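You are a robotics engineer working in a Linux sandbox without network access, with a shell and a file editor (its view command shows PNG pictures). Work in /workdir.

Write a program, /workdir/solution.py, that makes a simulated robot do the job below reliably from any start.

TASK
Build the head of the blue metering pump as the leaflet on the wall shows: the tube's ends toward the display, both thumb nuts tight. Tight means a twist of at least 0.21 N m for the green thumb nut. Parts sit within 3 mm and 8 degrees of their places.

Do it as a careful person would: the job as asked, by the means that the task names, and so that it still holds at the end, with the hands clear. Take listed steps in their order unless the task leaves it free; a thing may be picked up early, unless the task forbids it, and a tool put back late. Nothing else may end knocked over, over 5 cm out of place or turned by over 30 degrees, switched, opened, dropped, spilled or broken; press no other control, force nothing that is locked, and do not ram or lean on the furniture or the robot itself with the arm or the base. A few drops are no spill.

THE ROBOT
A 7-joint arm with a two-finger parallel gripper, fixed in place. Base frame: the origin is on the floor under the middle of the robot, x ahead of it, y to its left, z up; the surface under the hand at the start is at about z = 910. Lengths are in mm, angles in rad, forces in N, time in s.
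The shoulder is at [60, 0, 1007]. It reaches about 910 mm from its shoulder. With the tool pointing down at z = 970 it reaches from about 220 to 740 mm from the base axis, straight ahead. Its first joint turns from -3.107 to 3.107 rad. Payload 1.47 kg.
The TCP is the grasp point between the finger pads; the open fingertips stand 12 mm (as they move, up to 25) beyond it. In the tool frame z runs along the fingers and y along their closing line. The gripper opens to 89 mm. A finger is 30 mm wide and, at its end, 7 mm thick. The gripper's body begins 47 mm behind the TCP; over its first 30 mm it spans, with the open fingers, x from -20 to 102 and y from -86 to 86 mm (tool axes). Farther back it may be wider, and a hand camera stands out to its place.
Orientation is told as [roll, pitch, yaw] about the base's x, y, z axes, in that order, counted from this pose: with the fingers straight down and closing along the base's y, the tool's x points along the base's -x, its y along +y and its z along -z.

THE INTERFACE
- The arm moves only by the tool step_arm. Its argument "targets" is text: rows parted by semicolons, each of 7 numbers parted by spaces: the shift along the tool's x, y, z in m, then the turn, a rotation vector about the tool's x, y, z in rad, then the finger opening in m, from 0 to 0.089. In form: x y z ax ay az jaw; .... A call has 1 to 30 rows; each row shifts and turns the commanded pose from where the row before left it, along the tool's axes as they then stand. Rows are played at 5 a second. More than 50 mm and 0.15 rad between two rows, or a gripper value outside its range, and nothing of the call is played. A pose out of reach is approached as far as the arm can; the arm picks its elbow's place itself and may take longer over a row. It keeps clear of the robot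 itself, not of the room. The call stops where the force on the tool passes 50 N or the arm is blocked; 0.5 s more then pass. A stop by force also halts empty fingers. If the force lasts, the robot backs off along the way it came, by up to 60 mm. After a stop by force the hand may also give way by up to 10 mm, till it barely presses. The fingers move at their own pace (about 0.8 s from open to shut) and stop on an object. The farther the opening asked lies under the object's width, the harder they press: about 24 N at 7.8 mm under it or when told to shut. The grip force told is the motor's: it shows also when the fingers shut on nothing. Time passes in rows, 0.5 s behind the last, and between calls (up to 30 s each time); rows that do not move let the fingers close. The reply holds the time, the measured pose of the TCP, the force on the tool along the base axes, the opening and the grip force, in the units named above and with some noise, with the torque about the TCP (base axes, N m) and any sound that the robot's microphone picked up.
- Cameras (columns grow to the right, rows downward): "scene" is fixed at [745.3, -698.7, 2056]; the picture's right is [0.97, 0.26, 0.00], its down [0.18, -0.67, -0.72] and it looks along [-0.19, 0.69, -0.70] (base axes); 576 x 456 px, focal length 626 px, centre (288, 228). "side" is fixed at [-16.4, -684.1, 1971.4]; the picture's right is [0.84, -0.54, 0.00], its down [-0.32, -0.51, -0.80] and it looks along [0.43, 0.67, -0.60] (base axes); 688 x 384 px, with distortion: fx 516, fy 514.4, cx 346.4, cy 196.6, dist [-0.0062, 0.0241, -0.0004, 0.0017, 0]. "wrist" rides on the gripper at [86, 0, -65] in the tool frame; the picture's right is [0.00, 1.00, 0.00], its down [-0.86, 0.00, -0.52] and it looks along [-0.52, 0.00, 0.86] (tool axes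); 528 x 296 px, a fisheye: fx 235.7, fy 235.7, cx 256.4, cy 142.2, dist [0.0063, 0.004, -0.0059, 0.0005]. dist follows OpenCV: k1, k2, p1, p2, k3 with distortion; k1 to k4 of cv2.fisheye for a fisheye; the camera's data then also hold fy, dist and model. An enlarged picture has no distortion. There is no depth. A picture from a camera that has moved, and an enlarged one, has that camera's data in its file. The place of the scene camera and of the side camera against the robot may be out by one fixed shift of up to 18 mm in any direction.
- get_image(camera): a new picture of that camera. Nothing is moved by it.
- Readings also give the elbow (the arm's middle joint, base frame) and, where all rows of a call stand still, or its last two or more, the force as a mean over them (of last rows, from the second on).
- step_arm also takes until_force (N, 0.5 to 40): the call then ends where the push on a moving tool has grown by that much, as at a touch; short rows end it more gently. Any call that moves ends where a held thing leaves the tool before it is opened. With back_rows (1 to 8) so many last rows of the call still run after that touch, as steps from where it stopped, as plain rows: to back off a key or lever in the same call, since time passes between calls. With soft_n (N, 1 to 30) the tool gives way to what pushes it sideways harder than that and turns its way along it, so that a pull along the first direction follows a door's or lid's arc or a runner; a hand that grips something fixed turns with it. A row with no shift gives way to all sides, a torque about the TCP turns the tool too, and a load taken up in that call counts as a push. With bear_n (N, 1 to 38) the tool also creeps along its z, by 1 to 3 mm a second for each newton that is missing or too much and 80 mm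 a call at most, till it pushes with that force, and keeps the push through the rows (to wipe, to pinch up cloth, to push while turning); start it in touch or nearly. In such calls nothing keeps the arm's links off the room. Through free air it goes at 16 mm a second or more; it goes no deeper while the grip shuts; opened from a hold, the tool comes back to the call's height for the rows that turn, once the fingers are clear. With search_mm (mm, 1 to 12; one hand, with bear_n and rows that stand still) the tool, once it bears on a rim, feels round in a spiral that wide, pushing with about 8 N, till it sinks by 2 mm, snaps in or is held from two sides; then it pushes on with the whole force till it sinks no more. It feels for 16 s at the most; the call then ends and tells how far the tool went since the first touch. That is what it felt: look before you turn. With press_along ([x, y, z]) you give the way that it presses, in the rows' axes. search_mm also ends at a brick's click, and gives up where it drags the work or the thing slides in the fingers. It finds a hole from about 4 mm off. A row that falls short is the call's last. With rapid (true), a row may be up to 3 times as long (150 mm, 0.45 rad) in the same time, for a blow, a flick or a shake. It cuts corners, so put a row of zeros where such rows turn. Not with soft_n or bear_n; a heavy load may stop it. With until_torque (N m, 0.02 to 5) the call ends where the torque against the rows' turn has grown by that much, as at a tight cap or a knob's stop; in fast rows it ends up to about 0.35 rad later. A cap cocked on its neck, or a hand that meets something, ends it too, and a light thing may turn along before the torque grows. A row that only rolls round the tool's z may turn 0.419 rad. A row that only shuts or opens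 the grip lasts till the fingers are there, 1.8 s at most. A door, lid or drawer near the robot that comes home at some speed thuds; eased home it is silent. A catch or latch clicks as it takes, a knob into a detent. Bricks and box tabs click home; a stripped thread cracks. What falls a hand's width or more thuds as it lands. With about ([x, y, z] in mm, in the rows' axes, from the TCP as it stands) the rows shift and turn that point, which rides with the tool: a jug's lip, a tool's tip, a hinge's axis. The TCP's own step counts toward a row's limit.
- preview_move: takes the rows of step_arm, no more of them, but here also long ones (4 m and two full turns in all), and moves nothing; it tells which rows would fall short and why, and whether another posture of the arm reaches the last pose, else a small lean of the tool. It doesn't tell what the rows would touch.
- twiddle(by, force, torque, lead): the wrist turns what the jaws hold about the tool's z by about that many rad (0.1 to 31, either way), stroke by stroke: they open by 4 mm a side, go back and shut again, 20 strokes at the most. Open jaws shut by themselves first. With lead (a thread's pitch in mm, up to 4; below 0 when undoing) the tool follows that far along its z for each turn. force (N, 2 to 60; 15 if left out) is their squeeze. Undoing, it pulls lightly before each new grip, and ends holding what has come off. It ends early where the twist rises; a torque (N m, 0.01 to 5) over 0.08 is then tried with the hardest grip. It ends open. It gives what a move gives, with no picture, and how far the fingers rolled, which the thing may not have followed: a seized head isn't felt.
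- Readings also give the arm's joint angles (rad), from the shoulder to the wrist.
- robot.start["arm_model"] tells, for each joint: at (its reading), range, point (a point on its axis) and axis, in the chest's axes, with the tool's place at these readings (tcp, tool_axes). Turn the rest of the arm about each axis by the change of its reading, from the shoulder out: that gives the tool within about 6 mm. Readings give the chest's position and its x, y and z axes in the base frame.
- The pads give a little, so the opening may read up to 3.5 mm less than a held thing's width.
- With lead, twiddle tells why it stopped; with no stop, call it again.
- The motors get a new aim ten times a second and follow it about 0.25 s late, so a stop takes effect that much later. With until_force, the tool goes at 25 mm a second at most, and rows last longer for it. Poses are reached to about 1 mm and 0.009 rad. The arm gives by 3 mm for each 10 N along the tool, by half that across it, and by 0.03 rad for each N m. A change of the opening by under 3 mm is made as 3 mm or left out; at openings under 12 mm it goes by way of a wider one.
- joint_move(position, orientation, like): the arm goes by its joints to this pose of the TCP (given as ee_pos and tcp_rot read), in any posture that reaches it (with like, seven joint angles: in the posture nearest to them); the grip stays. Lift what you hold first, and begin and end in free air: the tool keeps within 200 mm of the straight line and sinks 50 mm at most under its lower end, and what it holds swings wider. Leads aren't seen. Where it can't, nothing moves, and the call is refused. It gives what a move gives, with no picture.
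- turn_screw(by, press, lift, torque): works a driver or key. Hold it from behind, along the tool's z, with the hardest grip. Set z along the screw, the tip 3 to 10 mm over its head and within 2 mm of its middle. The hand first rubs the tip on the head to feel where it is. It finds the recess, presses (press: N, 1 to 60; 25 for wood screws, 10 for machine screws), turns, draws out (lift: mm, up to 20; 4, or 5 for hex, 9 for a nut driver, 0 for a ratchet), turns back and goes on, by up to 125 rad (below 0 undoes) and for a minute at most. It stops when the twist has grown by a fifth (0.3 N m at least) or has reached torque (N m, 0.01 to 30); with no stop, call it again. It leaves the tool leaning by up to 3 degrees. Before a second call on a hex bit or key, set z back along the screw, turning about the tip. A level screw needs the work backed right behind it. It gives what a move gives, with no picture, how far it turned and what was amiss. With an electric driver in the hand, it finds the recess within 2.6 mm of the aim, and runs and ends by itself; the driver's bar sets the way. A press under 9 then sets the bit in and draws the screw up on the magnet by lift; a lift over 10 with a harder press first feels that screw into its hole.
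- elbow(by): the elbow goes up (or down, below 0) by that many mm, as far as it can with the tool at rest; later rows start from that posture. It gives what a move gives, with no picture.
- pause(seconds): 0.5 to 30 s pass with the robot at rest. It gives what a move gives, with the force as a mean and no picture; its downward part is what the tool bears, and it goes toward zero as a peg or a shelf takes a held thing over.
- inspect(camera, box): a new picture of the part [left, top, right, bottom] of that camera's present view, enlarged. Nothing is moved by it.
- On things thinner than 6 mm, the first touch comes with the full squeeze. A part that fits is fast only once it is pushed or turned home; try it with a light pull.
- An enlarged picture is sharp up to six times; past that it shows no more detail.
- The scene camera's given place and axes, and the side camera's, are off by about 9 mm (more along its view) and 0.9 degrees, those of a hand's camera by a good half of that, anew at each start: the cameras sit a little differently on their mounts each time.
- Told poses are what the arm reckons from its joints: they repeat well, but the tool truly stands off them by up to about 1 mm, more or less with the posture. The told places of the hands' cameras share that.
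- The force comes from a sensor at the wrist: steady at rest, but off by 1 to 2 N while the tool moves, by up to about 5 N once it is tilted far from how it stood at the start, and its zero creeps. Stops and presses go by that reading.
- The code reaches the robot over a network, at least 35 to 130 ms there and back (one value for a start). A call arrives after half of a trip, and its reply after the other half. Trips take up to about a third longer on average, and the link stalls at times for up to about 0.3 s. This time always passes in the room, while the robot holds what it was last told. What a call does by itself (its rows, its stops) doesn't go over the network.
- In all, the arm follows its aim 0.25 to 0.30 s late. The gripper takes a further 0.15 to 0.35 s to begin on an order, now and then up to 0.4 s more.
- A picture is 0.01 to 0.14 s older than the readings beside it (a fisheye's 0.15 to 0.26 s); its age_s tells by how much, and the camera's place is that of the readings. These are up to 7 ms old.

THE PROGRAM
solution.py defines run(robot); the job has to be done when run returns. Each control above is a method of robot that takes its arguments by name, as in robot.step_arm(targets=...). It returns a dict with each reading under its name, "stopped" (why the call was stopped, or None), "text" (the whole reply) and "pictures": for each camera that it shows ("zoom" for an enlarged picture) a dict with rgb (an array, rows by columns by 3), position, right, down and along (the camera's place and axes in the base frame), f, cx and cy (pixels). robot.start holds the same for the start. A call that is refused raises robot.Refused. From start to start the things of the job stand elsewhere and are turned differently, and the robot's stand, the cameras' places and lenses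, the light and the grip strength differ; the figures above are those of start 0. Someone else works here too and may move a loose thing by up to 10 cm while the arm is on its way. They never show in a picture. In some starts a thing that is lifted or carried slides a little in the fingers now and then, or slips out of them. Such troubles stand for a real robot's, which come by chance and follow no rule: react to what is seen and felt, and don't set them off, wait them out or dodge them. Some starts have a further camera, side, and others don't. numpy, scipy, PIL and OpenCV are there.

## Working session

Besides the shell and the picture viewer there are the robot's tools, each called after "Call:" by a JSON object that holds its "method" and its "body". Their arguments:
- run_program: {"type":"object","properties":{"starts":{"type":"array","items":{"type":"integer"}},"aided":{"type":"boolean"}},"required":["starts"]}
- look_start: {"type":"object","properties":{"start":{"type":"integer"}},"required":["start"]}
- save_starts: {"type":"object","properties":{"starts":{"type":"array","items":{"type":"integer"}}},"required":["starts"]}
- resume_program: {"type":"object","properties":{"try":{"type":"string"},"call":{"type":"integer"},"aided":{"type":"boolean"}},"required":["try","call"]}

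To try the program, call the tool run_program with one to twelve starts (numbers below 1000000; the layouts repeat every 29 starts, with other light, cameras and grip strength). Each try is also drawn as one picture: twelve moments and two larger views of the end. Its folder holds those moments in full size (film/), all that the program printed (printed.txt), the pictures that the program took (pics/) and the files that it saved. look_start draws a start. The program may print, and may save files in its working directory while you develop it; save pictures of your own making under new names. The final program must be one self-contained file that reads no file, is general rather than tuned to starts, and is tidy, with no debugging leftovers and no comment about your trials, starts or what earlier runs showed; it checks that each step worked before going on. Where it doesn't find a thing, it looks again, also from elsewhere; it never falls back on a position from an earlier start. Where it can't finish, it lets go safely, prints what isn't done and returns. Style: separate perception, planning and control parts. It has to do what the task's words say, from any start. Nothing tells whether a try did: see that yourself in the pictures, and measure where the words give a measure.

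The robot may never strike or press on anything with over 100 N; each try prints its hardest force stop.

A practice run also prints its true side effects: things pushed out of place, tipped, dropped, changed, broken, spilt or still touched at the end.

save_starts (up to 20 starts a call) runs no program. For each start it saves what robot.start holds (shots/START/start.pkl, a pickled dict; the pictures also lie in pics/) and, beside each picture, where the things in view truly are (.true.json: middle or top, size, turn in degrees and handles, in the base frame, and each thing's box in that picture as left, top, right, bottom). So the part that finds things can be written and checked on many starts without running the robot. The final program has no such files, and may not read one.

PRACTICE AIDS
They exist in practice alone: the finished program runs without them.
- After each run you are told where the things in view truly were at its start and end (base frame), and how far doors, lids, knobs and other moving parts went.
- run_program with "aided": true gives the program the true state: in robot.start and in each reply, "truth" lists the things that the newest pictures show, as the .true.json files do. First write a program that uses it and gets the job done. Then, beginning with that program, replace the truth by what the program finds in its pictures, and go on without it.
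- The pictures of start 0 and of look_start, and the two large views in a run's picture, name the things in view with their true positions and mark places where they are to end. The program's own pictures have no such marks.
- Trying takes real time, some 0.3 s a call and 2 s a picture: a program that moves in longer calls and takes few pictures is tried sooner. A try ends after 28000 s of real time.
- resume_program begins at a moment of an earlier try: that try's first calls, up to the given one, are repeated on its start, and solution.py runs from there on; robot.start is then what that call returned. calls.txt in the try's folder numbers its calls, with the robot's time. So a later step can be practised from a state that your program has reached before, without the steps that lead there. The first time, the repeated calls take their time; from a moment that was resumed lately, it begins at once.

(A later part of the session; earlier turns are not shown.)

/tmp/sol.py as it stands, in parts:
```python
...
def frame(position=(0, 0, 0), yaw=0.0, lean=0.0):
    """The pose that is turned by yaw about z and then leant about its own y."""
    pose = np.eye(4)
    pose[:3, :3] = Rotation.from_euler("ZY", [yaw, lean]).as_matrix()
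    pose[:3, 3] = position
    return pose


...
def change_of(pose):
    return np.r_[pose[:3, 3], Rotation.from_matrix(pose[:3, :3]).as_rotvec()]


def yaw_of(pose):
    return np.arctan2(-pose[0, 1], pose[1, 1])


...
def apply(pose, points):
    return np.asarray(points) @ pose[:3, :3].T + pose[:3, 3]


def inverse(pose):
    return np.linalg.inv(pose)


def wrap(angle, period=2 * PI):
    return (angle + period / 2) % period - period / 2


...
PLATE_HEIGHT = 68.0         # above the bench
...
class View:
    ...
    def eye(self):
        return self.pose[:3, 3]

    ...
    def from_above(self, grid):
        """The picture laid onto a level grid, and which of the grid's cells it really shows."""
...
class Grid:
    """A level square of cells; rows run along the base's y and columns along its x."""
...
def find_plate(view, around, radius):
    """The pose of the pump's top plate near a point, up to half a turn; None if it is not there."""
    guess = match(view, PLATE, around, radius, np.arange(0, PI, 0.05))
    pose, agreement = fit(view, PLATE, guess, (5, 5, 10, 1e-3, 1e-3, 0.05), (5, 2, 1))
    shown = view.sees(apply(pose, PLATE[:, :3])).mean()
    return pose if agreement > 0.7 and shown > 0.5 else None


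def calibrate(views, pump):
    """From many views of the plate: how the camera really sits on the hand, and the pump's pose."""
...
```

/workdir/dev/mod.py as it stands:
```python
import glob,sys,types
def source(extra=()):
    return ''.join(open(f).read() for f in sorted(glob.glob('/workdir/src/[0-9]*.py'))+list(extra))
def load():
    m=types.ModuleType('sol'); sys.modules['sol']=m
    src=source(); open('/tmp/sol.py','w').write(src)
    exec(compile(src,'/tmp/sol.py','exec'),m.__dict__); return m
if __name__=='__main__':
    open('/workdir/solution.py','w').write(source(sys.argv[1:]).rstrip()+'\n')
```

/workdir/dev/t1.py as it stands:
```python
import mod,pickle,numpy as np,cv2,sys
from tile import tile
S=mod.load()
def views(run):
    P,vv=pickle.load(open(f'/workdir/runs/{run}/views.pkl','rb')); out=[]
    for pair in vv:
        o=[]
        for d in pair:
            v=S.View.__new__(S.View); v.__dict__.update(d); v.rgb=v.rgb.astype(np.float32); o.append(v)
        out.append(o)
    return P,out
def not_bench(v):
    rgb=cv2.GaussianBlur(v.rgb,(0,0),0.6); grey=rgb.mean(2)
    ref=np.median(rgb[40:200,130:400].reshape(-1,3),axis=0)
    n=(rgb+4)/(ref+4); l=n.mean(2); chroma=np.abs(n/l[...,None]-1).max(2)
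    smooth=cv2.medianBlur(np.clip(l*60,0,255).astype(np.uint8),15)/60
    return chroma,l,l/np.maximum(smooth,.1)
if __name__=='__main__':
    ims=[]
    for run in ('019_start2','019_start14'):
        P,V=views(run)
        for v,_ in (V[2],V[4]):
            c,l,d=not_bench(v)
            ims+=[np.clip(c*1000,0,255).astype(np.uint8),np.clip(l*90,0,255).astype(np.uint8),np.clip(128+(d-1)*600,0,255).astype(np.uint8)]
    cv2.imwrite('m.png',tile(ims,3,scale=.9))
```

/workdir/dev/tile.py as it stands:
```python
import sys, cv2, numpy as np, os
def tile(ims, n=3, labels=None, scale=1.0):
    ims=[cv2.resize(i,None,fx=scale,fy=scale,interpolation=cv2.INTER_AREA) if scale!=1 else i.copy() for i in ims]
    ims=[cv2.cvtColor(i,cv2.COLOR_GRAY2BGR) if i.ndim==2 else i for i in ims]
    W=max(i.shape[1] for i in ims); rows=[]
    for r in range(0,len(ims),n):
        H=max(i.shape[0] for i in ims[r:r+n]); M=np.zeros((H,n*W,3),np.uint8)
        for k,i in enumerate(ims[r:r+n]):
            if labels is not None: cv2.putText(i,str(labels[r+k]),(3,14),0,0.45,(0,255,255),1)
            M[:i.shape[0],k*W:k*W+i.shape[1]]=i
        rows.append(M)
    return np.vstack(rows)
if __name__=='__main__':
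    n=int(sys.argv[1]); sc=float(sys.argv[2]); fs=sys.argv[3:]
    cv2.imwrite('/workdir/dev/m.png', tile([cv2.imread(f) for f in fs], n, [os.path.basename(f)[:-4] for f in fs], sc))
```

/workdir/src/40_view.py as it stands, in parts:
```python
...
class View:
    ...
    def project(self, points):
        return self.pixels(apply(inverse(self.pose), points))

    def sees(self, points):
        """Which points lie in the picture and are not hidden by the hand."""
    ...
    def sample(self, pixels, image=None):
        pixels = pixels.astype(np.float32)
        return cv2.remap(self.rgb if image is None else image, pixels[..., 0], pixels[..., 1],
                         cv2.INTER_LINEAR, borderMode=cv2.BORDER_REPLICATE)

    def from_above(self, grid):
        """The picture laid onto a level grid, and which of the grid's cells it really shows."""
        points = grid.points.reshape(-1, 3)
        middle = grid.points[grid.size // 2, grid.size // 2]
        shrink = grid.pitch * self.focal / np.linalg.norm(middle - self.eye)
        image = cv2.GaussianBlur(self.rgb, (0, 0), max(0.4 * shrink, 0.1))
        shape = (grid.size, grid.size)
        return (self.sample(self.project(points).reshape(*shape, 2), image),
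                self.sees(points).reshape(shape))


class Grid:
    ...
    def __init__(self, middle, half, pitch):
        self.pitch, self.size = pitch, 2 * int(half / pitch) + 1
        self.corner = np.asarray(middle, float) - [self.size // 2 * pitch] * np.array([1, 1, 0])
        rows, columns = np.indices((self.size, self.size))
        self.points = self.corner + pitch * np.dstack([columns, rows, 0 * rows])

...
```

Call:
{"method": "run_program", "body": {"starts": [0,1,2,5,7,9,12,14], "aided": true}}

```text
start 0: the program ran to its end; ended at 41 s after 38 calls; force stops 0; side effects: none; picture: runs/020_start0/film.png
truly, at the start (base frame, mm): yellow pump rotor middle [412.0, 350.0, 924.0], turned 43.0 degrees; pump roller middle [457.0, 104.0, 919.0], turned -21.0 degrees; pump roller middle [312.0, 78.0, 919.0], turned -62.0 degrees; pump roller middle [274.0, 333.0, 919.0], turned 169.0 degrees; pump roller middle [547.0, 19.0, 919.0], turned 140.0 degrees; red tube cassette middle [458.0, 492.0, 925.0], turned 81.0 degrees; clear pump cover middle [635.0, 305.0, 931.0], turned -92.0 degrees; green thumb nut middle [368.0, 218.0, 918.0], turned -67.0 degrees; green thumb nut middle [390.0, 138.0, 918.0], turned -67.0 degrees; dirty beaker middle [580.0, -90.0, 946.0], turned -30.0 degrees
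truly, at the end (base frame, mm): yellow pump rotor middle [412.0, 350.0, 924.0], turned 43.0 degrees; pump roller middle [457.0, 104.0, 919.0], turned -21.0 degrees; pump roller middle [312.0, 78.0, 919.0], turned -62.0 degrees; pump roller middle [274.0, 333.0, 919.0], turned 169.0 degrees; pump roller middle [547.0, 19.0, 919.0], turned 140.0 degrees; red tube cassette middle [458.0, 492.0, 925.0], turned 81.0 degrees; clear pump cover middle [635.0, 305.0, 931.0], turned -92.0 degrees; green thumb nut middle [368.0, 218.0, 918.0], turned -67.0 degrees; green thumb nut middle [390.0, 138.0, 918.0], turned -67.0 degrees; metering pump middle [515.0, 220.0, 971.0], turned -90.0 degrees; cover rest middle [635.0, 305.0, 919.0], turned -92.0 degrees; medium measuring cylinder middle [750.0, 180.0, 1010.0], turned -90.0 degrees; kitchen scale tare button middle [714.0, 365.0, 929.0], slid to -0.0 (shut 0.0, open 2.0); dirty beaker middle [580.0, -90.0, 946.0], turned -30.0 degrees; top wide drawer middle [472.0, 225.0, 752.0], slid to 0.0 (shut 0.0, open 420.0); reagent bottle cap middle [900.0, 160.0, 1040.0], turned -98.0 degrees
truly, parts that move: kitchen scale tare button slides from 0 (shut) to 2 (open) mm: -0 at the start, -0 to -0 on the way, -0 at the end; top wide drawer slides from 0 (shut) to 420 (open) mm: 0 at the start, 0 to 0 on the way, 0 at the end

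start 1: the program ran to its end; ended at 38 s after 37 calls; force stops 0; side effects: none; picture: runs/020_start1/film.png
truly, at the start (base frame, mm): yellow pump rotor middle [146.0, 487.0, 924.0], turned 25.0 degrees; pump roller middle [253.0, 541.0, 919.0], turned -35.0 degrees; pump roller middle [355.0, 319.0, 919.0], turned -131.0 degrees; pump roller middle [502.0, 267.0, 919.0], turned -103.0 degrees; pump roller middle [338.0, 257.0, 919.0], turned 52.0 degrees; red tube cassette middle [240.0, 334.0, 925.0], turned -130.0 degrees; clear pump cover middle [272.0, 666.0, 931.0], turned -65.0 degrees; green thumb nut middle [470.0, 196.0, 918.0], turned 86.0 degrees; green thumb nut middle [402.0, 560.0, 918.0], turned -25.0 degrees; metering pump middle [350.0, 449.0, 971.0], turned -45.0 degrees
truly, at the end (base frame, mm): yellow pump rotor middle [146.0, 487.0, 924.0], turned 25.0 degrees; pump roller middle [253.0, 541.0, 919.0], turned -35.0 degrees; pump roller middle [355.0, 319.0, 919.0], turned -131.0 degrees; pump roller middle [502.0, 267.0, 919.0], turned -103.0 degrees; pump roller middle [338.0, 257.0, 919.0], turned 52.0 degrees; red tube cassette middle [240.0, 334.0, 925.0], turned -130.0 degrees; clear pump cover middle [272.0, 666.0, 931.0], turned -65.0 degrees; green thumb nut middle [470.0, 196.0, 918.0], turned 86.0 degrees; green thumb nut middle [402.0, 560.0, 918.0], turned -25.0 degrees; metering pump middle [350.0, 449.0, 971.0], turned -45.0 degrees; medium measuring cylinder middle [544.0, 587.0, 1010.0], turned -45.0 degrees; cover rest middle [272.0, 666.0, 919.0], turned -65.0 degrees; kitchen scale tare button middle [388.0, 692.0, 929.0], slid to -0.0 (shut 0.0, open 2.0); dirty beaker middle [615.0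, 276.0, 946.0], turned 15.0 degrees; top wide drawer middle [316.0, 422.0, 752.0], slid to 0.0 (shut 0.0, open 420.0); kitchen scale middle [410.0, 792.0, 919.0], turned -45.0 degrees
truly, parts that move: kitchen scale tare button slides from 0 (shut) to 2 (open) mm: -0 at the start, -0 to -0 on the way, -0 at the end; top wide drawer slides from 0 (shut) to 420 (open) mm: 0 at the start, 0 to 0 on the way, 0 at the end

start 2: the program ran to its end; ended at 41 s after 37 calls; force stops 0; side effects: none; picture: runs/020_start2/film.png
truly, at the start (base frame, mm): yellow pump rotor middle [9.0, 507.0, 924.0], turned 171.0 degrees; pump roller middle [435.0, 364.0, 919.0], turned -136.0 degrees; pump roller middle [143.0, 499.0, 919.0], turned -78.0 degrees; pump roller middle [258.0, 418.0, 919.0], turned -86.0 degrees; pump roller middle [175.0, 322.0, 919.0], turned 44.0 degrees; red tube cassette middle [66.0, 671.0, 925.0], turned -144.0 degrees; clear pump cover middle [192.0, 752.0, 931.0], turned -72.0 degrees; green thumb nut middle [246.0, 291.0, 918.0], turned -48.0 degrees; green thumb nut middle [139.0, 430.0, 918.0], turned 96.0 degrees; dirty beaker middle [509.0, 382.0, 946.0], turned 15.0 degrees; metering pump middle [244.0, 555.0, 971.0], turned -45.0 degrees
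truly, at the end (base frame, mm): yellow pump rotor middle [9.0, 507.0, 924.0], turned 171.0 degrees; pump roller middle [435.0, 364.0, 919.0], turned -136.0 degrees; pump roller middle [143.0, 499.0, 919.0], turned -78.0 degrees; pump roller middle [258.0, 418.0, 919.0], turned -86.0 degrees; pump roller middle [175.0, 322.0, 919.0], turned 44.0 degrees; red tube cassette middle [66.0, 671.0, 925.0], turned -144.0 degrees; clear pump cover middle [192.0, 752.0, 931.0], turned -72.0 degrees; green thumb nut middle [246.0, 291.0, 918.0], turned -48.0 degrees; green thumb nut middle [139.0, 430.0, 918.0], turned 96.0 degrees; metering pump middle [244.0, 555.0, 971.0], turned -45.0 degrees; medium measuring cylinder middle [438.0, 693.0, 1010.0], turned -45.0 degrees; cover rest middle [192.0, 752.0, 919.0], turned -72.0 degrees; kitchen scale tare button middle [282.0, 798.0, 929.0], slid to -0.0 (shut 0.0, open 2.0); dirty beaker middle [509.0, 382.0, 946.0], turned 15.0 degrees; reagent bottle cap middle [558.0, 785.0, 1040.0], turned -53.0 degrees; kitchen scale middle [304.0, 898.0, 919.0], turned -45.0 degrees
truly, parts that move: kitchen scale tare button slides from 0 (shut) to 2 (open) mm: -0 at the start, -0 to -0 on the way, -0 at the end

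start 5: the program ran to its end; ended at 42 s after 37 calls; force stops 0; side effects: none; picture: runs/020_start5/film.png
truly, at the start (base frame, mm): yellow pump rotor middle [323.0, 462.0, 924.0], turned 113.0 degrees; pump roller middle [394.0, 355.0, 919.0], turned -143.0 degrees; pump roller middle [417.0, 53.0, 919.0], turned 3.0 degrees; pump roller middle [391.0, 261.0, 919.0], turned -3.0 degrees; pump roller middle [334.0, 225.0, 919.0], turned 166.0 degrees; red tube cassette middle [468.0, 468.0, 925.0], turned 33.0 degrees; clear pump cover middle [611.0, 444.0, 931.0], turned -96.0 degrees; green thumb nut middle [368.0, 123.0, 918.0], turned -28.0 degrees; green thumb nut middle [531.0, 123.0, 918.0], turned 90.0 degrees; dirty beaker middle [580.0, -40.0, 946.0], turned -30.0 degrees; metering pump middle [515.0, 270.0, 971.0], turned -90.0 degrees
truly, at the end (base frame, mm): yellow pump rotor middle [323.0, 462.0, 924.0], turned 113.0 degrees; pump roller middle [394.0, 355.0, 919.0], turned -143.0 degrees; pump roller middle [417.0, 53.0, 919.0], turned 3.0 degrees; pump roller middle [391.0, 261.0, 919.0], turned -3.0 degrees; pump roller middle [334.0, 225.0, 919.0], turned 166.0 degrees; red tube cassette middle [468.0, 468.0, 925.0], turned 33.0 degrees; clear pump cover middle [611.0, 444.0, 931.0], turned -96.0 degrees; green thumb nut middle [368.0, 123.0, 918.0], turned -28.0 degrees; green thumb nut middle [531.0, 123.0, 918.0], turned 90.0 degrees; metering pump middle [515.0, 270.0, 971.0], turned -90.0 degrees; medium measuring cylinder middle [750.0, 230.0, 1010.0], turned -90.0 degrees; cover rest middle [611.0, 444.0, 919.0], turned -96.0 degrees; kitchen scale tare button middle [714.0, 415.0, 929.0], slid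 to -0.0 (shut 0.0, open 2.0); dirty beaker middle [580.0, -40.0, 946.0], turned -30.0 degrees; top wide drawer middle [472.0, 275.0, 752.0], slid to 0.0 (shut 0.0, open 420.0); reagent bottle cap middle [900.0, 210.0, 1040.0], turned -98.0 degrees
truly, parts that move: kitchen scale tare button slides from 0 (shut) to 2 (open) mm: -0 at the start, -0 to -0 on the way, -0 at the end; top wide drawer slides from 0 (shut) to 420 (open) mm: 0 at the start, 0 to 0 on the way, 0 at the end

start 7: the program ran to its end; ended at 41 s after 37 calls; force stops 0; side effects: none; picture: runs/020_start7/film.png
truly, at the start (base frame, mm): yellow pump rotor middle [337.0, 421.0, 924.0], turned -147.0 degrees; pump roller middle [549.0, 82.0, 919.0], turned -166.0 degrees; pump roller middle [350.0, 113.0, 919.0], turned -87.0 degrees; pump roller middle [473.0, 137.0, 919.0], turned 104.0 degrees; pump roller middle [333.0, 152.0, 919.0], turned 137.0 degrees; red tube cassette middle [476.0, 461.0, 925.0], turned -96.0 degrees; clear pump cover middle [604.0, 438.0, 931.0], turned -77.0 degrees; green thumb nut middle [402.0, 281.0, 918.0], turned -59.0 degrees; green thumb nut middle [650.0, 217.0, 918.0], turned -106.0 degrees; metering pump middle [515.0, 270.0, 971.0], turned -90.0 degrees
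truly, at the end (base frame, mm): yellow pump rotor middle [337.0, 421.0, 924.0], turned -147.0 degrees; pump roller middle [549.0, 82.0, 919.0], turned -166.0 degrees; pump roller middle [350.0, 113.0, 919.0], turned -87.0 degrees; pump roller middle [473.0, 137.0, 919.0], turned 104.0 degrees; pump roller middle [333.0, 152.0, 919.0], turned 137.0 degrees; red tube cassette middle [476.0, 461.0, 925.0], turned -96.0 degrees; clear pump cover middle [604.0, 438.0, 931.0], turned -77.0 degrees; green thumb nut middle [402.0, 281.0, 918.0], turned -59.0 degrees; green thumb nut middle [650.0, 217.0, 918.0], turned -106.0 degrees; metering pump middle [515.0, 270.0, 971.0], turned -90.0 degrees; medium measuring cylinder middle [750.0, 230.0, 1010.0], turned -90.0 degrees; cover rest middle [604.0, 438.0, 919.0], turned -77.0 degrees; kitchen scale tare button middle [714.0, 415.0, 929.0], slid to -0.0 (shut 0.0, open 2.0); dirty beaker middle [580.0, -40.0, 946.0], turned -30.0 degrees; top wide drawer middle [472.0, 275.0, 752.0], slid to 0.0 (shut 0.0, open 420.0); reagent bottle cap middle [900.0, 210.0, 1040.0], turned -98.0 degrees
truly, parts that move: kitchen scale tare button slides from 0 (shut) to 2 (open) mm: -0 at the start, -0 to -0 on the way, -0 at the end; top wide drawer slides from 0 (shut) to 420 (open) mm: 0 at the start, 0 to 0 on the way, 0 at the end

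start 9: the program ran to its end; ended at 40 s after 37 calls; force stops 0; side effects: none; picture: runs/020_start9/film.png
truly, at the start (base frame, mm): yellow pump rotor middle [302.0, 310.0, 924.0], turned 98.0 degrees; pump roller middle [382.0, -96.0, 919.0], turned -11.0 degrees; pump roller middle [314.0, 6.0, 919.0], turned 180.0 degrees; pump roller middle [403.0, 192.0, 919.0], turned -141.0 degrees; pump roller middle [357.0, 67.0, 919.0], turned -172.0 degrees; red tube cassette middle [462.0, 312.0, 925.0], turned -149.0 degrees; clear pump cover middle [594.0, 346.0, 931.0], turned -93.0 degrees; green thumb nut middle [368.0, -155.0, 918.0], turned 120.0 degrees; green thumb nut middle [334.0, -48.0, 918.0], turned 154.0 degrees; metering pump middle [515.0, 120.0, 971.0], turned -90.0 degrees; medium measuring cylinder middle [750.0, 80.0, 1010.0], turned -90.0 degrees
truly, at the end (base frame, mm): yellow pump rotor middle [302.0, 310.0, 924.0], turned 98.0 degrees; pump roller middle [382.0, -96.0, 919.0], turned -11.0 degrees; pump roller middle [314.0, 6.0, 919.0], turned 180.0 degrees; pump roller middle [403.0, 192.0, 919.0], turned -141.0 degrees; pump roller middle [357.0, 67.0, 919.0], turned -172.0 degrees; red tube cassette middle [462.0, 312.0, 925.0], turned -149.0 degrees; clear pump cover middle [594.0, 346.0, 931.0], turned -93.0 degrees; green thumb nut middle [368.0, -155.0, 918.0], turned 120.0 degrees; green thumb nut middle [334.0, -48.0, 918.0], turned 154.0 degrees; metering pump middle [515.0, 120.0, 971.0], turned -90.0 degrees; medium measuring cylinder middle [750.0, 80.0, 1010.0], turned -90.0 degrees; cover rest middle [594.0, 346.0, 919.0], turned -93.0 degrees; kitchen scale tare button middle [714.0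, 265.0, 929.0], slid to -0.0 (shut 0.0, open 2.0); dirty beaker middle [580.0, -190.0, 946.0], turned -30.0 degrees; top wide drawer middle [471.0, 125.0, 752.0], slid to 0.0 (shut 0.0, open 420.0); reagent bottle cap middle [900.0, 60.0, 1040.0], turned -98.0 degrees
truly, parts that move: kitchen scale tare button slides from 0 (shut) to 2 (open) mm: -0 at the start, -0 to -0 on the way, -0 at the end; top wide drawer slides from 0 (shut) to 420 (open) mm: 0 at the start, 0 to 0 on the way, 0 at the end

start 12: the program ran to its end; ended at 42 s after 37 calls; force stops 0; side effects: none; picture: runs/020_start12/film.png
truly, at the start (base frame, mm): yellow pump rotor middle [360.0, 188.0, 924.0], turned -126.0 degrees; pump roller middle [458.0, 238.0, 919.0], turned -73.0 degrees; pump roller middle [506.0, -61.0, 919.0], turned 66.0 degrees; pump roller middle [437.0, -7.0, 919.0], turned 65.0 degrees; pump roller middle [360.0, 54.0, 919.0], turned 146.0 degrees; red tube cassette middle [492.0, 366.0, 925.0], turned 77.0 degrees; clear pump cover middle [612.0, 309.0, 931.0], turned -82.0 degrees; green thumb nut middle [692.0, 170.0, 918.0], turned -152.0 degrees; green thumb nut middle [653.0, 64.0, 918.0], turned 69.0 degrees; metering pump middle [515.0, 120.0, 971.0], turned -90.0 degrees; cover rest middle [612.0, 309.0, 919.0], turned -82.0 degrees; kitchen scale tare button middle [714.0, 265.0, 929.0], slid to -0.0 (shut 0.0, open 2.0); medium measuring cylinder middle [750.0, 80.0, 1010.0], turned -90.0 degrees
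truly, at the end (base frame, mm): yellow pump rotor middle [360.0, 188.0, 924.0], turned -126.0 degrees; pump roller middle [458.0, 238.0, 919.0], turned -73.0 degrees; pump roller middle [506.0, -61.0, 919.0], turned 66.0 degrees; pump roller middle [437.0, -7.0, 919.0], turned 65.0 degrees; pump roller middle [360.0, 54.0, 919.0], turned 146.0 degrees; red tube cassette middle [492.0, 366.0, 925.0], turned 77.0 degrees; clear pump cover middle [612.0, 309.0, 931.0], turned -82.0 degrees; green thumb nut middle [692.0, 170.0, 918.0], turned -152.0 degrees; green thumb nut middle [653.0, 64.0, 918.0], turned 69.0 degrees; metering pump middle [515.0, 120.0, 971.0], turned -90.0 degrees; medium measuring cylinder middle [750.0, 80.0, 1010.0], turned -90.0 degrees; cover rest middle [612.0, 309.0, 919.0], turned -82.0 degrees; kitchen scale tare button middle [714.0, 265.0, 929.0], slid to -0.0 (shut 0.0, open 2.0); dirty beaker middle [580.0, -190.0, 946.0], turned -30.0 degrees; reagent bottle cap middle [900.0, 60.0, 1040.0], turned -98.0 degrees; kitchen scale middle [800.0, 320.0, 919.0], turned -90.0 degrees
truly, parts that move: kitchen scale tare button slides from 0 (shut) to 2 (open) mm: -0 at the start, -0 to -0 on the way, -0 at the end

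start 14: the program ran to its end; ended at 44 s after 38 calls; force stops 0; side effects: none; picture: runs/020_start14/film.png
truly, at the start (base frame, mm): yellow pump rotor middle [385.0, 332.0, 924.0], turned -137.0 degrees; pump roller middle [332.0, -20.0, 919.0], turned -141.0 degrees; pump roller middle [368.0, -72.0, 919.0], turned 53.0 degrees; pump roller middle [511.0, -180.0, 919.0], turned -33.0 degrees; pump roller middle [334.0, 33.0, 919.0], turned -11.0 degrees; red tube cassette middle [331.0, 143.0, 925.0], turned 84.0 degrees; clear pump cover middle [597.0, 323.0, 931.0], turned -78.0 degrees; green thumb nut middle [752.0, 8.0, 918.0], turned 87.0 degrees; green thumb nut middle [674.0, -48.0, 918.0], turned -134.0 degrees; dirty beaker middle [580.0, -190.0, 946.0], turned -30.0 degrees
truly, at the end (base frame, mm): yellow pump rotor middle [385.0, 332.0, 924.0], turned -137.0 degrees; pump roller middle [332.0, -20.0, 919.0], turned -141.0 degrees; pump roller middle [368.0, -72.0, 919.0], turned 53.0 degrees; pump roller middle [511.0, -180.0, 919.0], turned -33.0 degrees; pump roller middle [334.0, 33.0, 919.0], turned -11.0 degrees; red tube cassette middle [331.0, 143.0, 925.0], turned 84.0 degrees; clear pump cover middle [597.0, 323.0, 931.0], turned -78.0 degrees; green thumb nut middle [752.0, 8.0, 918.0], turned 87.0 degrees; green thumb nut middle [674.0, -48.0, 918.0], turned -134.0 degrees; metering pump middle [515.0, 120.0, 971.0], turned -90.0 degrees; medium measuring cylinder middle [750.0, 80.0, 1010.0], turned -90.0 degrees; cover rest middle [597.0, 323.0, 919.0], turned -78.0 degrees; kitchen scale tare button middle [714.0, 265.0, 929.0], slid to -0.0 (shut 0.0, open 2.0); dirty beaker middle [580.0,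 -190.0, 946.0], turned -30.0 degrees; top wide drawer middle [472.0, 125.0, 752.0], slid to 0.0 (shut 0.0, open 420.0); reagent bottle cap middle [900.0, 60.0, 1040.0], turned -98.0 degrees
truly, parts that move: kitchen scale tare button slides from 0 (shut) to 2 (open) mm: -0 at the start, -0 to -0 on the way, -0 at the end; top wide drawer slides from 0 (shut) to 420 (open) mm: 0 at the start, 0 to 0 on the way, 0 at the end
```

```bash
cd /workdir/dev; cut -c1-150 ../runs/020_start12/log.txt; cat > t5.py <<'E'
from t1 import *
import time
np.set_printoptions(precision=3,suppress=True,linewidth=200)
RUNS=[f'020_start{s}' for s in (0,1,2,5,7,9,12,14)]
def calibrated(run,verbose=False):
    import os
    P,V=views(run); f=f'/tmp/cal_{run}.pkl'
    if os.path.exists(f) and not verbose: mount,pump=pickle.load(open(f,'rb'))
    else:
        zs=[p[-1] for p in V]; t=time.time()
        pump=S.find_plate(zs[-2],P,25); mount,pump=S.calibrate(zs,pump); pickle.dump((mount,pump),open(f,'wb'))
        if verbose: print(run,S.change_of(mount),pump[:3,3],np.degrees(S.yaw_of(pump)),time.time()-t)
    for p in V:
        for v in p: v.mount=mount
    return pump,V
if __name__=='__main__':
    for run in RUNS:
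        pump,V=calibrated(run,True)
        r=[S.find_plate(p[-1],pump[:3,3],10) for p in V]
        print('   ',' '.join('None' if T is None else str((T[:3,3]-pump[:3,3]).round(1)) for T in r).replace('. ','.0'))
E
python3 t5.py
```

```text
[array([500.,  82., 960.])]
[516.13768677 114.49279016 982.56099156]
253.10977214172215 None [-0.25513965 -0.10222215 -0.26099156] [-0.248, -1.093, 0.145, 2.244, 0.363, 1.368, -0.342]
168.79440803317482 None [ 0.37318562 -0.60038223  0.43900844] [-0.295, -0.778, 0.175, 1.887, 0.19, 1.827, -0.253]
156.38064061937837 None [-0.04124982 -0.1515855  -0.36099156] [-0.501, -0.557, 0.11, 1.81, 0.086, 1.637, -0.087]
139.31897688213212 None [ 0.16650935 -0.10307264  0.03900844] [-0.459, -0.293, 0.194, 1.677, 0.075, 1.353, -0.056]
280.8184478784809 None [-0.0909192  -0.23149253  0.43900844] [-0.332, -0.702, 0.195, 2.272, 0.281, 0.67, -0.199]
233.87621799973215 None [ 0.26405852  0.23815304 -0.06099156] [-0.182, -0.494, 0.319, 2.054, 0.302, 0.771, -0.211]
280.8184478784809 None [-0.19318078 -0.10880378 -0.16099156] [0.059, -0.737, 0.326, 2.26, 0.501, 0.721, -0.365]
143.4861498164497 None [ 0.70507394 -0.13974698 -0.26099156] [-0.045, -0.401, 0.417, 1.705, 0.223, 1.461, -0.175]
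193.64716011236237 None [ 0.02825796 -0.29000513  0.03900844] [0.08, -0.81, 0.269, 1.977, 0.354, 1.574, -0.347]
157.796942501383 None [0.81013162 0.09353084 0.43900844] [-0.874, -0.176, 1.005, 1.672, 0.147, 1.567, 1.772]
[-0.874, -0.178, 1.004, 1.674, 0.147, 1.567, 1.772]
157.796942501383 None [-0.08986838  0.99353084  0.23900844] [-0.602, -0.134, 0.775, 1.681, 0.096, 1.555, -0.075]
157.796942501383 None [-0.38986838  0.79353084 -0.16099156] [-0.51, -0.126, 0.695, 1.686, 0.08, 1.552, -1.969]
020_start0 [-0.279  1.558 -3.694  0.002 -0.    -0.003] [515.037 220.629 977.206] -0.05083167101409597 1.242668867111206
    [-0.3 -0.1  0.8] None [-0.2 -0.4  0.4] [-0.0 -0.1  0.3] [ 0.1 -0.2  0.5] [-0.0 -0.1 -0.6] [-0.5  0.3  1.3] [-0.2  0.5  0.7] [-0.8  0.1  1.1] [ 0.0 -0.2  0.3] [ 0.1 -0.1 -0.2] [0.0 0.1 0.4]
020_start1 [-2.15   2.56  -7.442  0.007  0.006 -0.002] [350.009 448.888 977.707] 44.93757727912178 1.1682922840118408
    [-0.1 -0.2  1.1] None [ 0.2 -0.8  1.0] [ 0.3 -0.3  0.4] None [0.1 0.1 0.1] [-0.6  0.5  0.6] [-0.3 -0.0 -0.0] [-0.6 -0.3  0.9] [ 0.1 -0.1  0.4] [ 0.1  0.1 -0.3] [-0.0  0.0  0.3]
020_start2 [-6.011  1.967  0.889  0.002  0.003  0.005] [243.679 555.302 977.853] 45.0436189318421 1.2172305583953857
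    [-0.3 -0.8  1.3] None [ 0.6 -0.7  1.1] [ 0.5 -0.1  0.7] [ 0.4 -0.4  1.0] [0.5 0.0 0.3] [-0.6 -0.1  2.0] [-1.0  0.1  1.5] [-1.4 -0.9  1.9] [0.0 0.1 0.5] [-0.0  0.2  0.5] [-0.4 -0.1  0.7]
020_start5 [-1.706 -0.383  6.325  0.006  0.006  0.006] [514.611 269.837 977.739] -0.014984342995938196 1.2723758220672607
    [-0.3 -0.7  0.4] None [-0.2 -0.4  0.5] [-0.2  0.3 -0.3] [ 0.0 0.0-0.] [-0.0  0.5 -0.9] [-0.3  0.3  0.6] [-0.0  0.3  0.4] [-0.6  0.2  1.2] [-0.0 -0.2 -0.1] [ 0.2 -0.2 -0.3] [ 0.1 -0.1  0.1]
020_start7 [ 0.353 -1.273 -2.129 -0.004 -0.006  0.003] [515.503 270.042 977.909] -0.06372920426006935 1.2600889205932617
    [-0.3 -0.3  1.0] None [-0.0 -0.6  0.7] [ 0.0 -0.5  0.3] [ 0.1 -0.2  0.7] [ 0.0 -0.0  0.5] [-0.6  0.3  1.8] [-0.4  0.5  0.9] [-1.0  0.5  1.3] [0.2 0.0 0.2] [ 0.1 -0.3 -0.1] [-0.1  0.3  0.6]
020_start9 [ 2.535 -2.103  3.903 -0.005 -0.012 -0.015] [514.383 119.227 977.659] 179.9810178699772 1.282148838043213
    [-0.1  0.0 -0.2] None [-0.1 -0.3  0.4] [ 0.1  0.2 -0.1] [-0.3  0.1 -0.7] [ 0.1  0.2 -1.6] [ 0.4  0.2 -0.4] [ 0.0 -0.0  0.2] [-0.2 -0.0  0.5] [-0.1  0.0  0.2] [-0.0  0.1 -0.3] [-0.1 -0.1 -0.0]
020_start12 [-3.382 -1.052  2.798 -0.006 -0.003 -0.007] [514.513 119.326 977.768] -0.06035223556013749 1.2478280067443848
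    [-0.5 -0.1  0.9] None [-0.3 -0.8  1.0] [ 0.1 -0.2  0.3] [-0.2 -0.2  0.3] [ 0.2 -0.2  0.1] [-0.1  0.6  1.1] [-0.4  0.5  0.6] [-0.7  0.3  1.1] [ 0.0 -0.0  0.3] [0.3 0.1 0.4] [-0.1  0.1  0.7]
020_start14 [ 1.668 -6.31   6.804 -0.001  0.007  0.   ] [515.219 119.442 977.922] -0.041196235443446964 1.2296221256256104
    [-0.4  0.1  0.9] None [-0.3 -0.3  0.6] [ 0.2 -0.1  0.1] [-0.0 -0.2  0.0] [-0.0  0.0 -0.4] [-0.3  0.2  0.8] [0.1 0.4 0.7] [-1.0  0.2  1.1] [ 0.1 -0.2  0.3] [-0.0 -0.1  0.1] [-0.0  0.3  0.6]
```

```bash
cd /workdir/src; cat > 46_bench.py <<'E'
# ==================================================================================================
# Perception: the bench
# ==================================================================================================

class Bench:
    """What a round of wide pictures shows of the bench top round the pump."""

    def __init__(self, views, pump):
        self.views = views
        self.level = pump[2, 3] - PLATE_HEIGHT
        self.grid = Grid((*pump[:2, 3], self.level + 18), 500, 2.0)
        self.colours = self.mosaic()

    def mosaic(self):
        """The colour that most views give each cell, as a multiple of the bench's own colour."""
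        middle = np.linalg.norm(self.grid.points - self.grid.points.mean(axis=(0, 1)), axis=2) < 260
        layers = []
        for view in self.views:
            image, seen = view.from_above(self.grid)
            seen &= image.max(axis=2) > 8
            own = np.median(image[seen & middle], axis=0)
            layers.append(np.ma.array((image + 3) / (own + 3), mask=np.dstack([~seen] * 3)))
        return np.ma.median(np.ma.stack(layers), axis=0).filled(0)

    def things(self):
        """Points (x, y, top) of what stands on the bench: edges on which the views agree."""
        grid = Grid((*self.grid.points.mean(axis=(0, 1))[:2], self.level), 420, 2.0)
        wide = Grid(grid.points.mean(axis=(0, 1)), 900, 2.0)
        floors = []
        for view in self.views:
            image, seen = view.from_above(wide)
            seen = ndimage.binary_erosion(seen & (image.max(axis=2) > 8), iterations=4)
            floors.append(np.dstack([np.log(image.mean(axis=2) + 5), seen]).astype(np.float32))
        best = np.zeros((grid.size, grid.size))
        tops = np.zeros((grid.size, grid.size))
        self.dbg = []
        for height in np.arange(0, 250, 3.0):
            slopes, seen = [], []
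            for view, floor in zip(self.views, floors):
                stretch = (view.eye[2] - self.level) / (view.eye[2] - self.level - height)
                shift = (view.eye + stretch * (grid.corner - view.eye) - wide.corner)[:2] / 2.0
                warp = np.column_stack([stretch * np.eye(2), shift])
                layer = cv2.warpAffine(floor, warp, (grid.size, grid.size), flags=cv2.INTER_LINEAR | cv2.WARP_INVERSE_MAP)
                grey = cv2.GaussianBlur(layer[..., 0], (0, 0), 0.8)
                seen.append(layer[..., 1] > 0.99)
                slope = cv2.Sobel(grey, -1, 1, 0) + 1j * cv2.Sobel(grey, -1, 0, 1)
                slopes.append(seen[-1] * slope / (np.abs(slope) + 0.12))
            count = np.sum(seen, axis=0)
            pairs = np.abs(np.sum(slopes, axis=0)) ** 2 - np.sum(np.abs(slopes) ** 2, axis=0)
            score = cv2.GaussianBlur(pairs / np.maximum(count * (count - 1), 12), (0, 0), 2.5)
            self.dbg.append(score.astype(np.float32))
        return grid


E
cd ../dev; cat > t6.py <<'E'
from t5 import *
ims=[]
for run in RUNS[1:3]+RUNS[-1:]:
    pump,V=calibrated(run); t=time.time()
    B=S.Bench([p[0] for p in V[:9]],pump); t1=time.time(); g=B.things(); print(t1-t,time.time()-t1)
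    D=np.array(B.dbg); np.save(f'/tmp/D_{run}.npy',D)
    ims.append(np.clip(B.colours[40:-40,40:-40,::-1]*90,0,255).astype(np.uint8)[::-1])
    ims.append(np.clip(D.max(0)*500,0,255).astype(np.uint8)[::-1])
    c=cv2.applyColorMap((D.argmax(0)*3).astype(np.uint8),cv2.COLORMAP_JET); c[D.max(0)<.15]=0; ims.append(c[::-1])
cv2.imwrite('m.png',tile([np.ascontiguousarray(i) for i in ims],3))
E
python3 t6.py
```

```text
2.61704421043396 9.452355861663818
2.352874755859375 8.885645151138306
2.2497408390045166 8.883965015411377
```

View /workdir/dev/m.png

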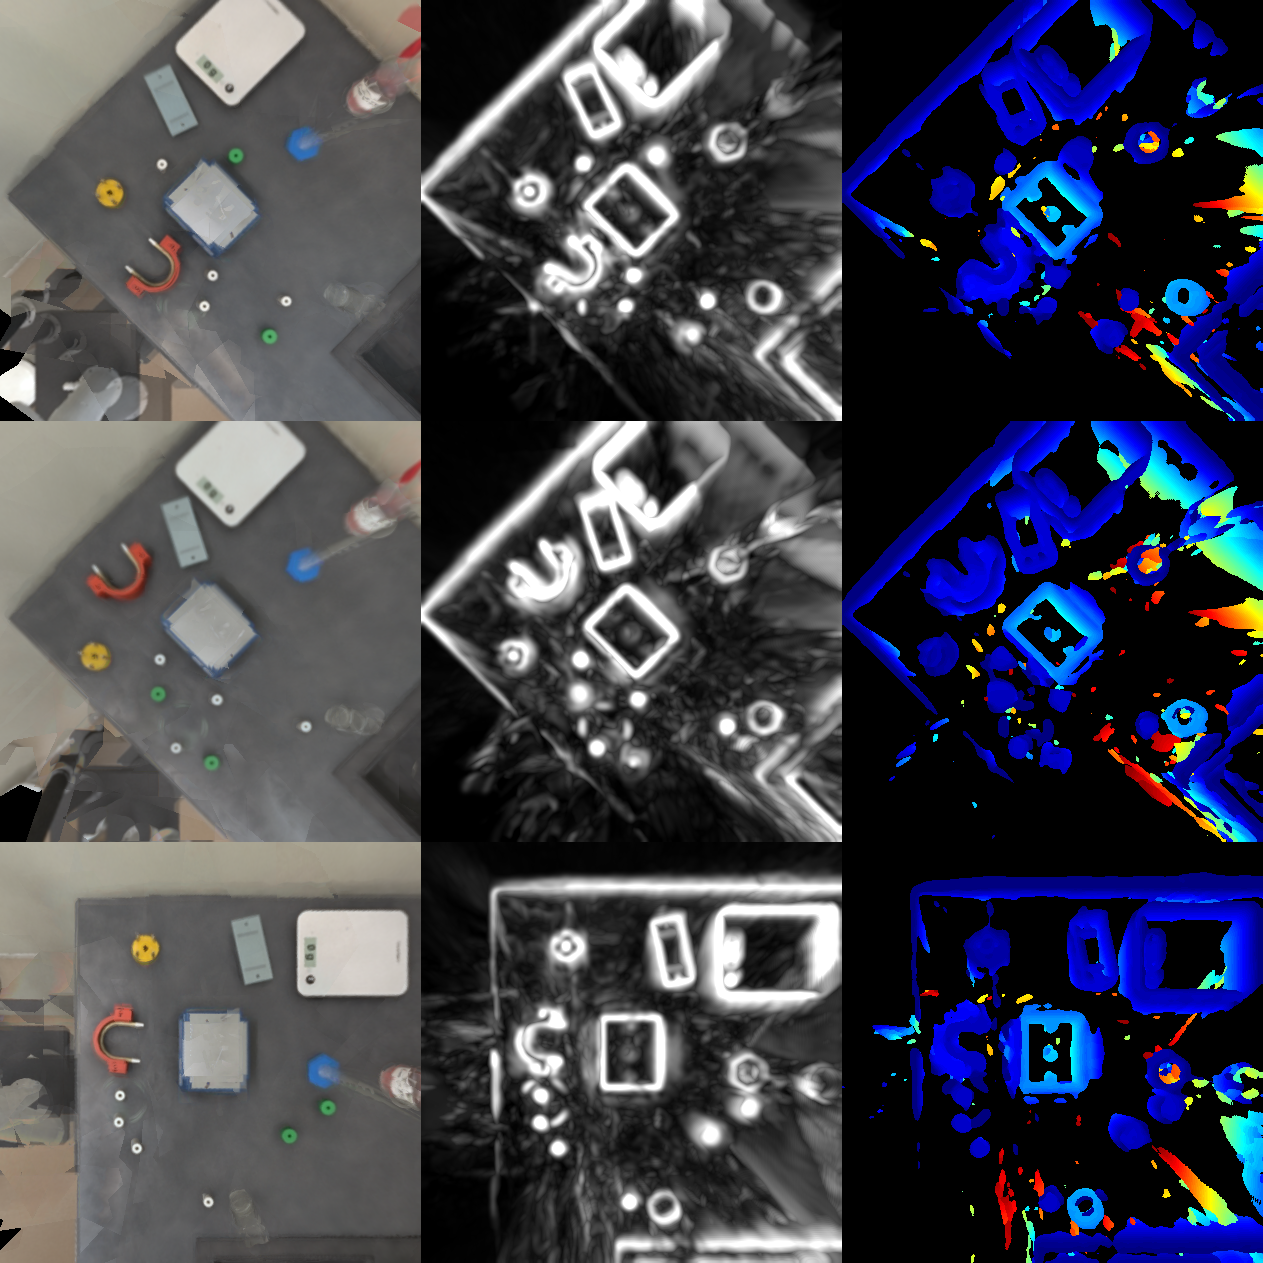

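```bash
cd /workdir/dev; cat > t7.py <<'E'
from t5 import *
from scipy import ndimage
ims=[]
for run in RUNS[1:3]+RUNS[-1:]:
    D=np.load(f'/tmp/D_{run}.npy'); pump,V=calibrated(run)
    Dp=np.pad(D,((6,6),(0,0),(0,0)),mode='edge'); C=D-np.maximum(Dp[12:],Dp[:-12])
    for name,q in (('cyl',(235,-40)),('beaker',(65,-310))):
        y=S.yaw_of(pump); y=S.wrap(y,np.pi); p=S.frame(yaw=y)[:2,:2]@q; c,r=(p/2+210).astype(int)
        print(run,name,' '.join(f'{z*3}:{D[z,r-16:r+17,c-16:c+17].max():.2f}/{C[z,r-16:r+17,c-16:c+17].max():.2f}' for z in (range(57,72,2) if name=='cyl' else range(20,29,2))))
    for thr,cc in ((.35,-1),(.25,.2),(.35,.25)):
        ok=(D>thr)&(C>cc); top=(ok*np.arange(len(D))[:,None,None]).max(0)
        c=cv2.applyColorMap((top*3).astype(np.uint8),cv2.COLORMAP_JET); c[~ok.any(0)]=0; ims.append(c[::-1])
cv2.imwrite('m.png',tile([np.ascontiguousarray(i) for i in ims],3,scale=.85))
E
python3 t7.py
```

```text
020_start1 cyl 171:0.32/0.15 177:0.33/0.15 183:0.36/0.08 189:0.38/0.12 195:0.39/0.22 201:0.34/0.32 207:0.24/0.23 213:0.11/0.10
020_start1 beaker 60:0.25/0.19 66:0.46/0.43 72:0.55/0.47 78:0.34/0.21 84:0.19/0.08
020_start2 cyl 171:0.39/0.16 177:0.41/0.20 183:0.43/0.23 189:0.43/0.32 195:0.42/0.40 201:0.45/0.40 207:0.39/0.31 213:0.28/0.23
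020_start2 beaker 60:0.28/0.14 66:0.46/0.38 72:0.54/0.49 78:0.42/0.22 84:0.27/0.11
020_start14 cyl 171:0.31/0.16 177:0.34/0.12 183:0.34/0.08 189:0.36/0.18 195:0.37/0.27 201:0.38/0.26 207:0.24/0.17 213:0.12/0.13
020_start14 beaker 60:0.20/0.12 66:0.44/0.43 72:0.56/0.53 78:0.32/0.20 84:0.14/0.06
```

View /workdir/dev/m.png

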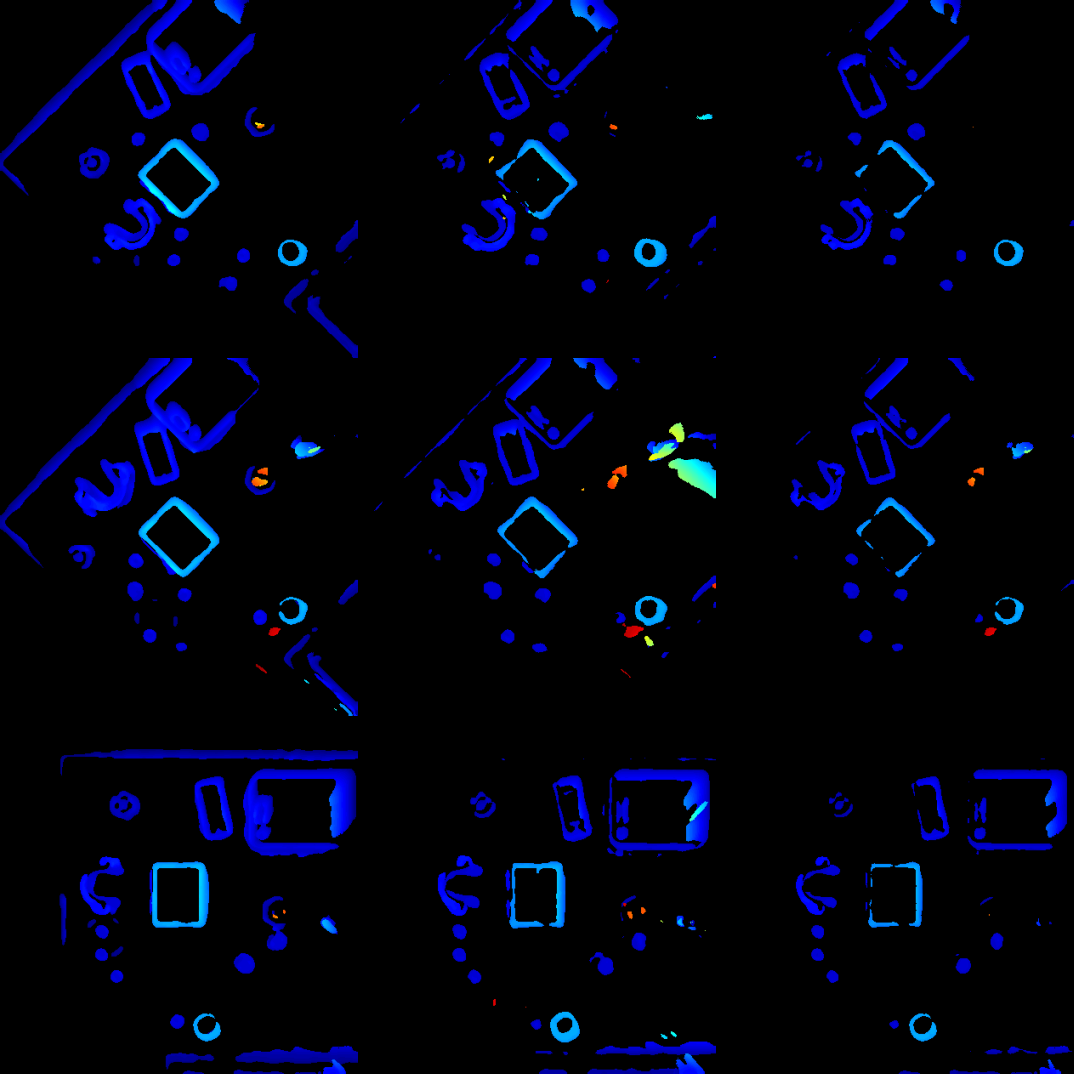

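```bash
cd /workdir/src; cat > 46_bench.py <<'E'
# ==================================================================================================
# Perception: the bench
# ==================================================================================================

def mosaic(views, grid):
    """The colour that most views give each cell, as a multiple of the bench's own colour."""
    middle = np.linalg.norm(grid.points - grid.middle, axis=2) < 260
    layers = []
    for view in views:
        image, seen = view.from_above(grid)
        own = np.median(image[seen & middle], axis=0)
        layers.append(np.where(seen[..., None], (image + 3) / (own + 3), np.inf))
    count = np.isfinite(layers).sum(axis=0, keepdims=True)
    colours = np.take_along_axis(np.sort(layers, axis=0), np.maximum(count - 1, 0) // 2, axis=0)[0]
    return np.where(count[0] > 0, colours, 0.01)


def sweep(views, grid, heights):
    """For each height over the grid: how well the views agree on an edge there, from 0 to 1."""
    floor = Grid(grid.middle, 2 * grid.size * grid.pitch / 2, grid.pitch)
    floors = []
    for view in views:
        image, seen = view.from_above(floor)
        seen = ndimage.binary_erosion(seen, iterations=4)
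        floors.append(np.dstack([np.log(image.mean(axis=2) + 5), seen]).astype(np.float32))
    for height in heights:
        total, power, count = 0, 0, 0
        for view, image in zip(views, floors):
            stretch = 1 / (1 - height / (view.eye[2] - grid.middle[2]))
            shift = (view.eye + stretch * (grid.corner - view.eye) - floor.corner)[:2] / grid.pitch
            layer = cv2.warpAffine(image, np.column_stack([stretch * np.eye(2), shift]),
                                   (grid.size, grid.size),
                                   flags=cv2.INTER_LINEAR | cv2.WARP_INVERSE_MAP)
            grey, seen = cv2.GaussianBlur(layer[..., 0], (0, 0), 0.8), layer[..., 1] > 0.99
            slope = np.array([cv2.Sobel(grey, -1, 1, 0), cv2.Sobel(grey, -1, 0, 1)])
            slope *= seen / (cv2.magnitude(*slope) + 0.12)
            total, power, count = total + slope, power + slope ** 2, count + seen
        pairs = (total ** 2 - power).sum(axis=0) / np.maximum(count * (count - 1), 20)
        yield cv2.GaussianBlur(pairs, (0, 0), 2.5)


E
python3 - <<'E'
s=open('40_view.py').read()
s=s.replace('''        middle = grid.points[grid.size // 2, grid.size // 2]
        shrink = grid.pitch * self.focal / np.linalg.norm(middle - self.eye)
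''','''        shrink = grid.pitch * self.focal / np.linalg.norm(grid.middle - self.eye)
''')
s=s.replace('''        return (self.sample(self.project(points).reshape(*shape, 2), image),
                self.sees(points).reshape(shape))
''','''        image = self.sample(self.project(points).reshape(*shape, 2), image)
        return image, self.sees(points).reshape(shape) & (image.max(axis=2) > 6)
''')
s=s.replace('''        self.pitch, self.size = pitch, 2 * int(half / pitch) + 1
        self.corner = np.asarray(middle, float) - [self.size // 2 * pitch] * np.array([1, 1, 0])
''','''        self.middle = np.asarray(middle, float)
        self.pitch, self.size = pitch, 2 * int(half / pitch) + 1
        self.corner = self.middle - self.size // 2 * pitch * np.array([1, 1, 0])
''')
open('40_view.py','w').write(s)
E
cd ../dev; cat > t6.py <<'E'
from t5 import *
from scipy import ndimage
ims=[]
for run in RUNS:
    pump,V=calibrated(run); t=time.time(); W=[p[0] for p in V[:9]]
    g=S.Grid((*pump[:2,3],910+18),440,2.); C=S.mosaic(W,g); t1=time.time()
    H=np.arange(32,240,4.); D=np.array(list(S.sweep(W,S.Grid((*pump[:2,3],910),440,2.),H))); 
    pickle.dump((C,D.astype(np.float16)),open(f'/tmp/CD_{run}.pkl','wb'))
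    l=C.mean(2); ch=np.abs(C/l[...,None]-1).max(2); foot=(ch>.08)|(l>1.45)
    q=S.apply(S.inverse(S.frame(pump[:3,3],S.wrap(S.yaw_of(pump),np.pi))),g.points.reshape(-1,3)).reshape(g.size,g.size,3); x,y=q[...,0],q[...,1]
    cyl=np.hypot(x-235,y+40)<38; bk=np.hypot(x-65,y+310)<40; pm=(abs(x)<80)&(abs(y)<90); area=(x>-285)&(x<300)&(y<345)&(y>-370)
    Dh=D[H>50].max(0)
    print(run,'%.1f %.1f'%(t1-t,time.time()-t1),'cyl top %.2f'%D[H>185][:,cyl].max(),'beaker %.2f'%Dh[bk].max(),'ghost free %.2f'%Dh[area&~cyl&~bk&~pm&~foot].max(),'ghost foot %.2f'%Dh[area&~cyl&~bk&~pm&foot].max())
    ok=D>np.where(foot,.18,.33); top=np.maximum((ok*H[:,None,None]).max(0),25*foot)
    c=cv2.applyColorMap(top.astype(np.uint8),cv2.COLORMAP_JET); c[top==0]=0; ims.append(c[::-1])
cv2.imwrite('m.png',tile([np.ascontiguousarray(i) for i in ims],4,scale=.8))
E
python3 t6.py
```

```text
020_start0 1.7 7.7 cyl top 0.28 beaker 0.56 ghost free 0.40 ghost foot 0.30
020_start1 1.6 7.8 cyl top 0.24 beaker 0.54 ghost free 0.30 ghost foot 0.29
020_start2 1.7 8.0 cyl top 0.27 beaker 0.54 ghost free 0.38 ghost foot 0.22
020_start5 1.7 7.4 cyl top 0.25 beaker 0.56 ghost free 0.31 ghost foot 0.24
020_start7 1.6 7.8 cyl top 0.28 beaker 0.55 ghost free 0.28 ghost foot 0.31
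020_start9 1.6 7.9 cyl top 0.31 beaker 0.55 ghost free 0.29 ghost foot 0.22
020_start12 1.8 8.0 cyl top 0.30 beaker 0.54 ghost free 0.28 ghost foot 0.36
020_start14 1.7 8.1 cyl top 0.27 beaker 0.56 ghost free 0.31 ghost foot 0.27
```

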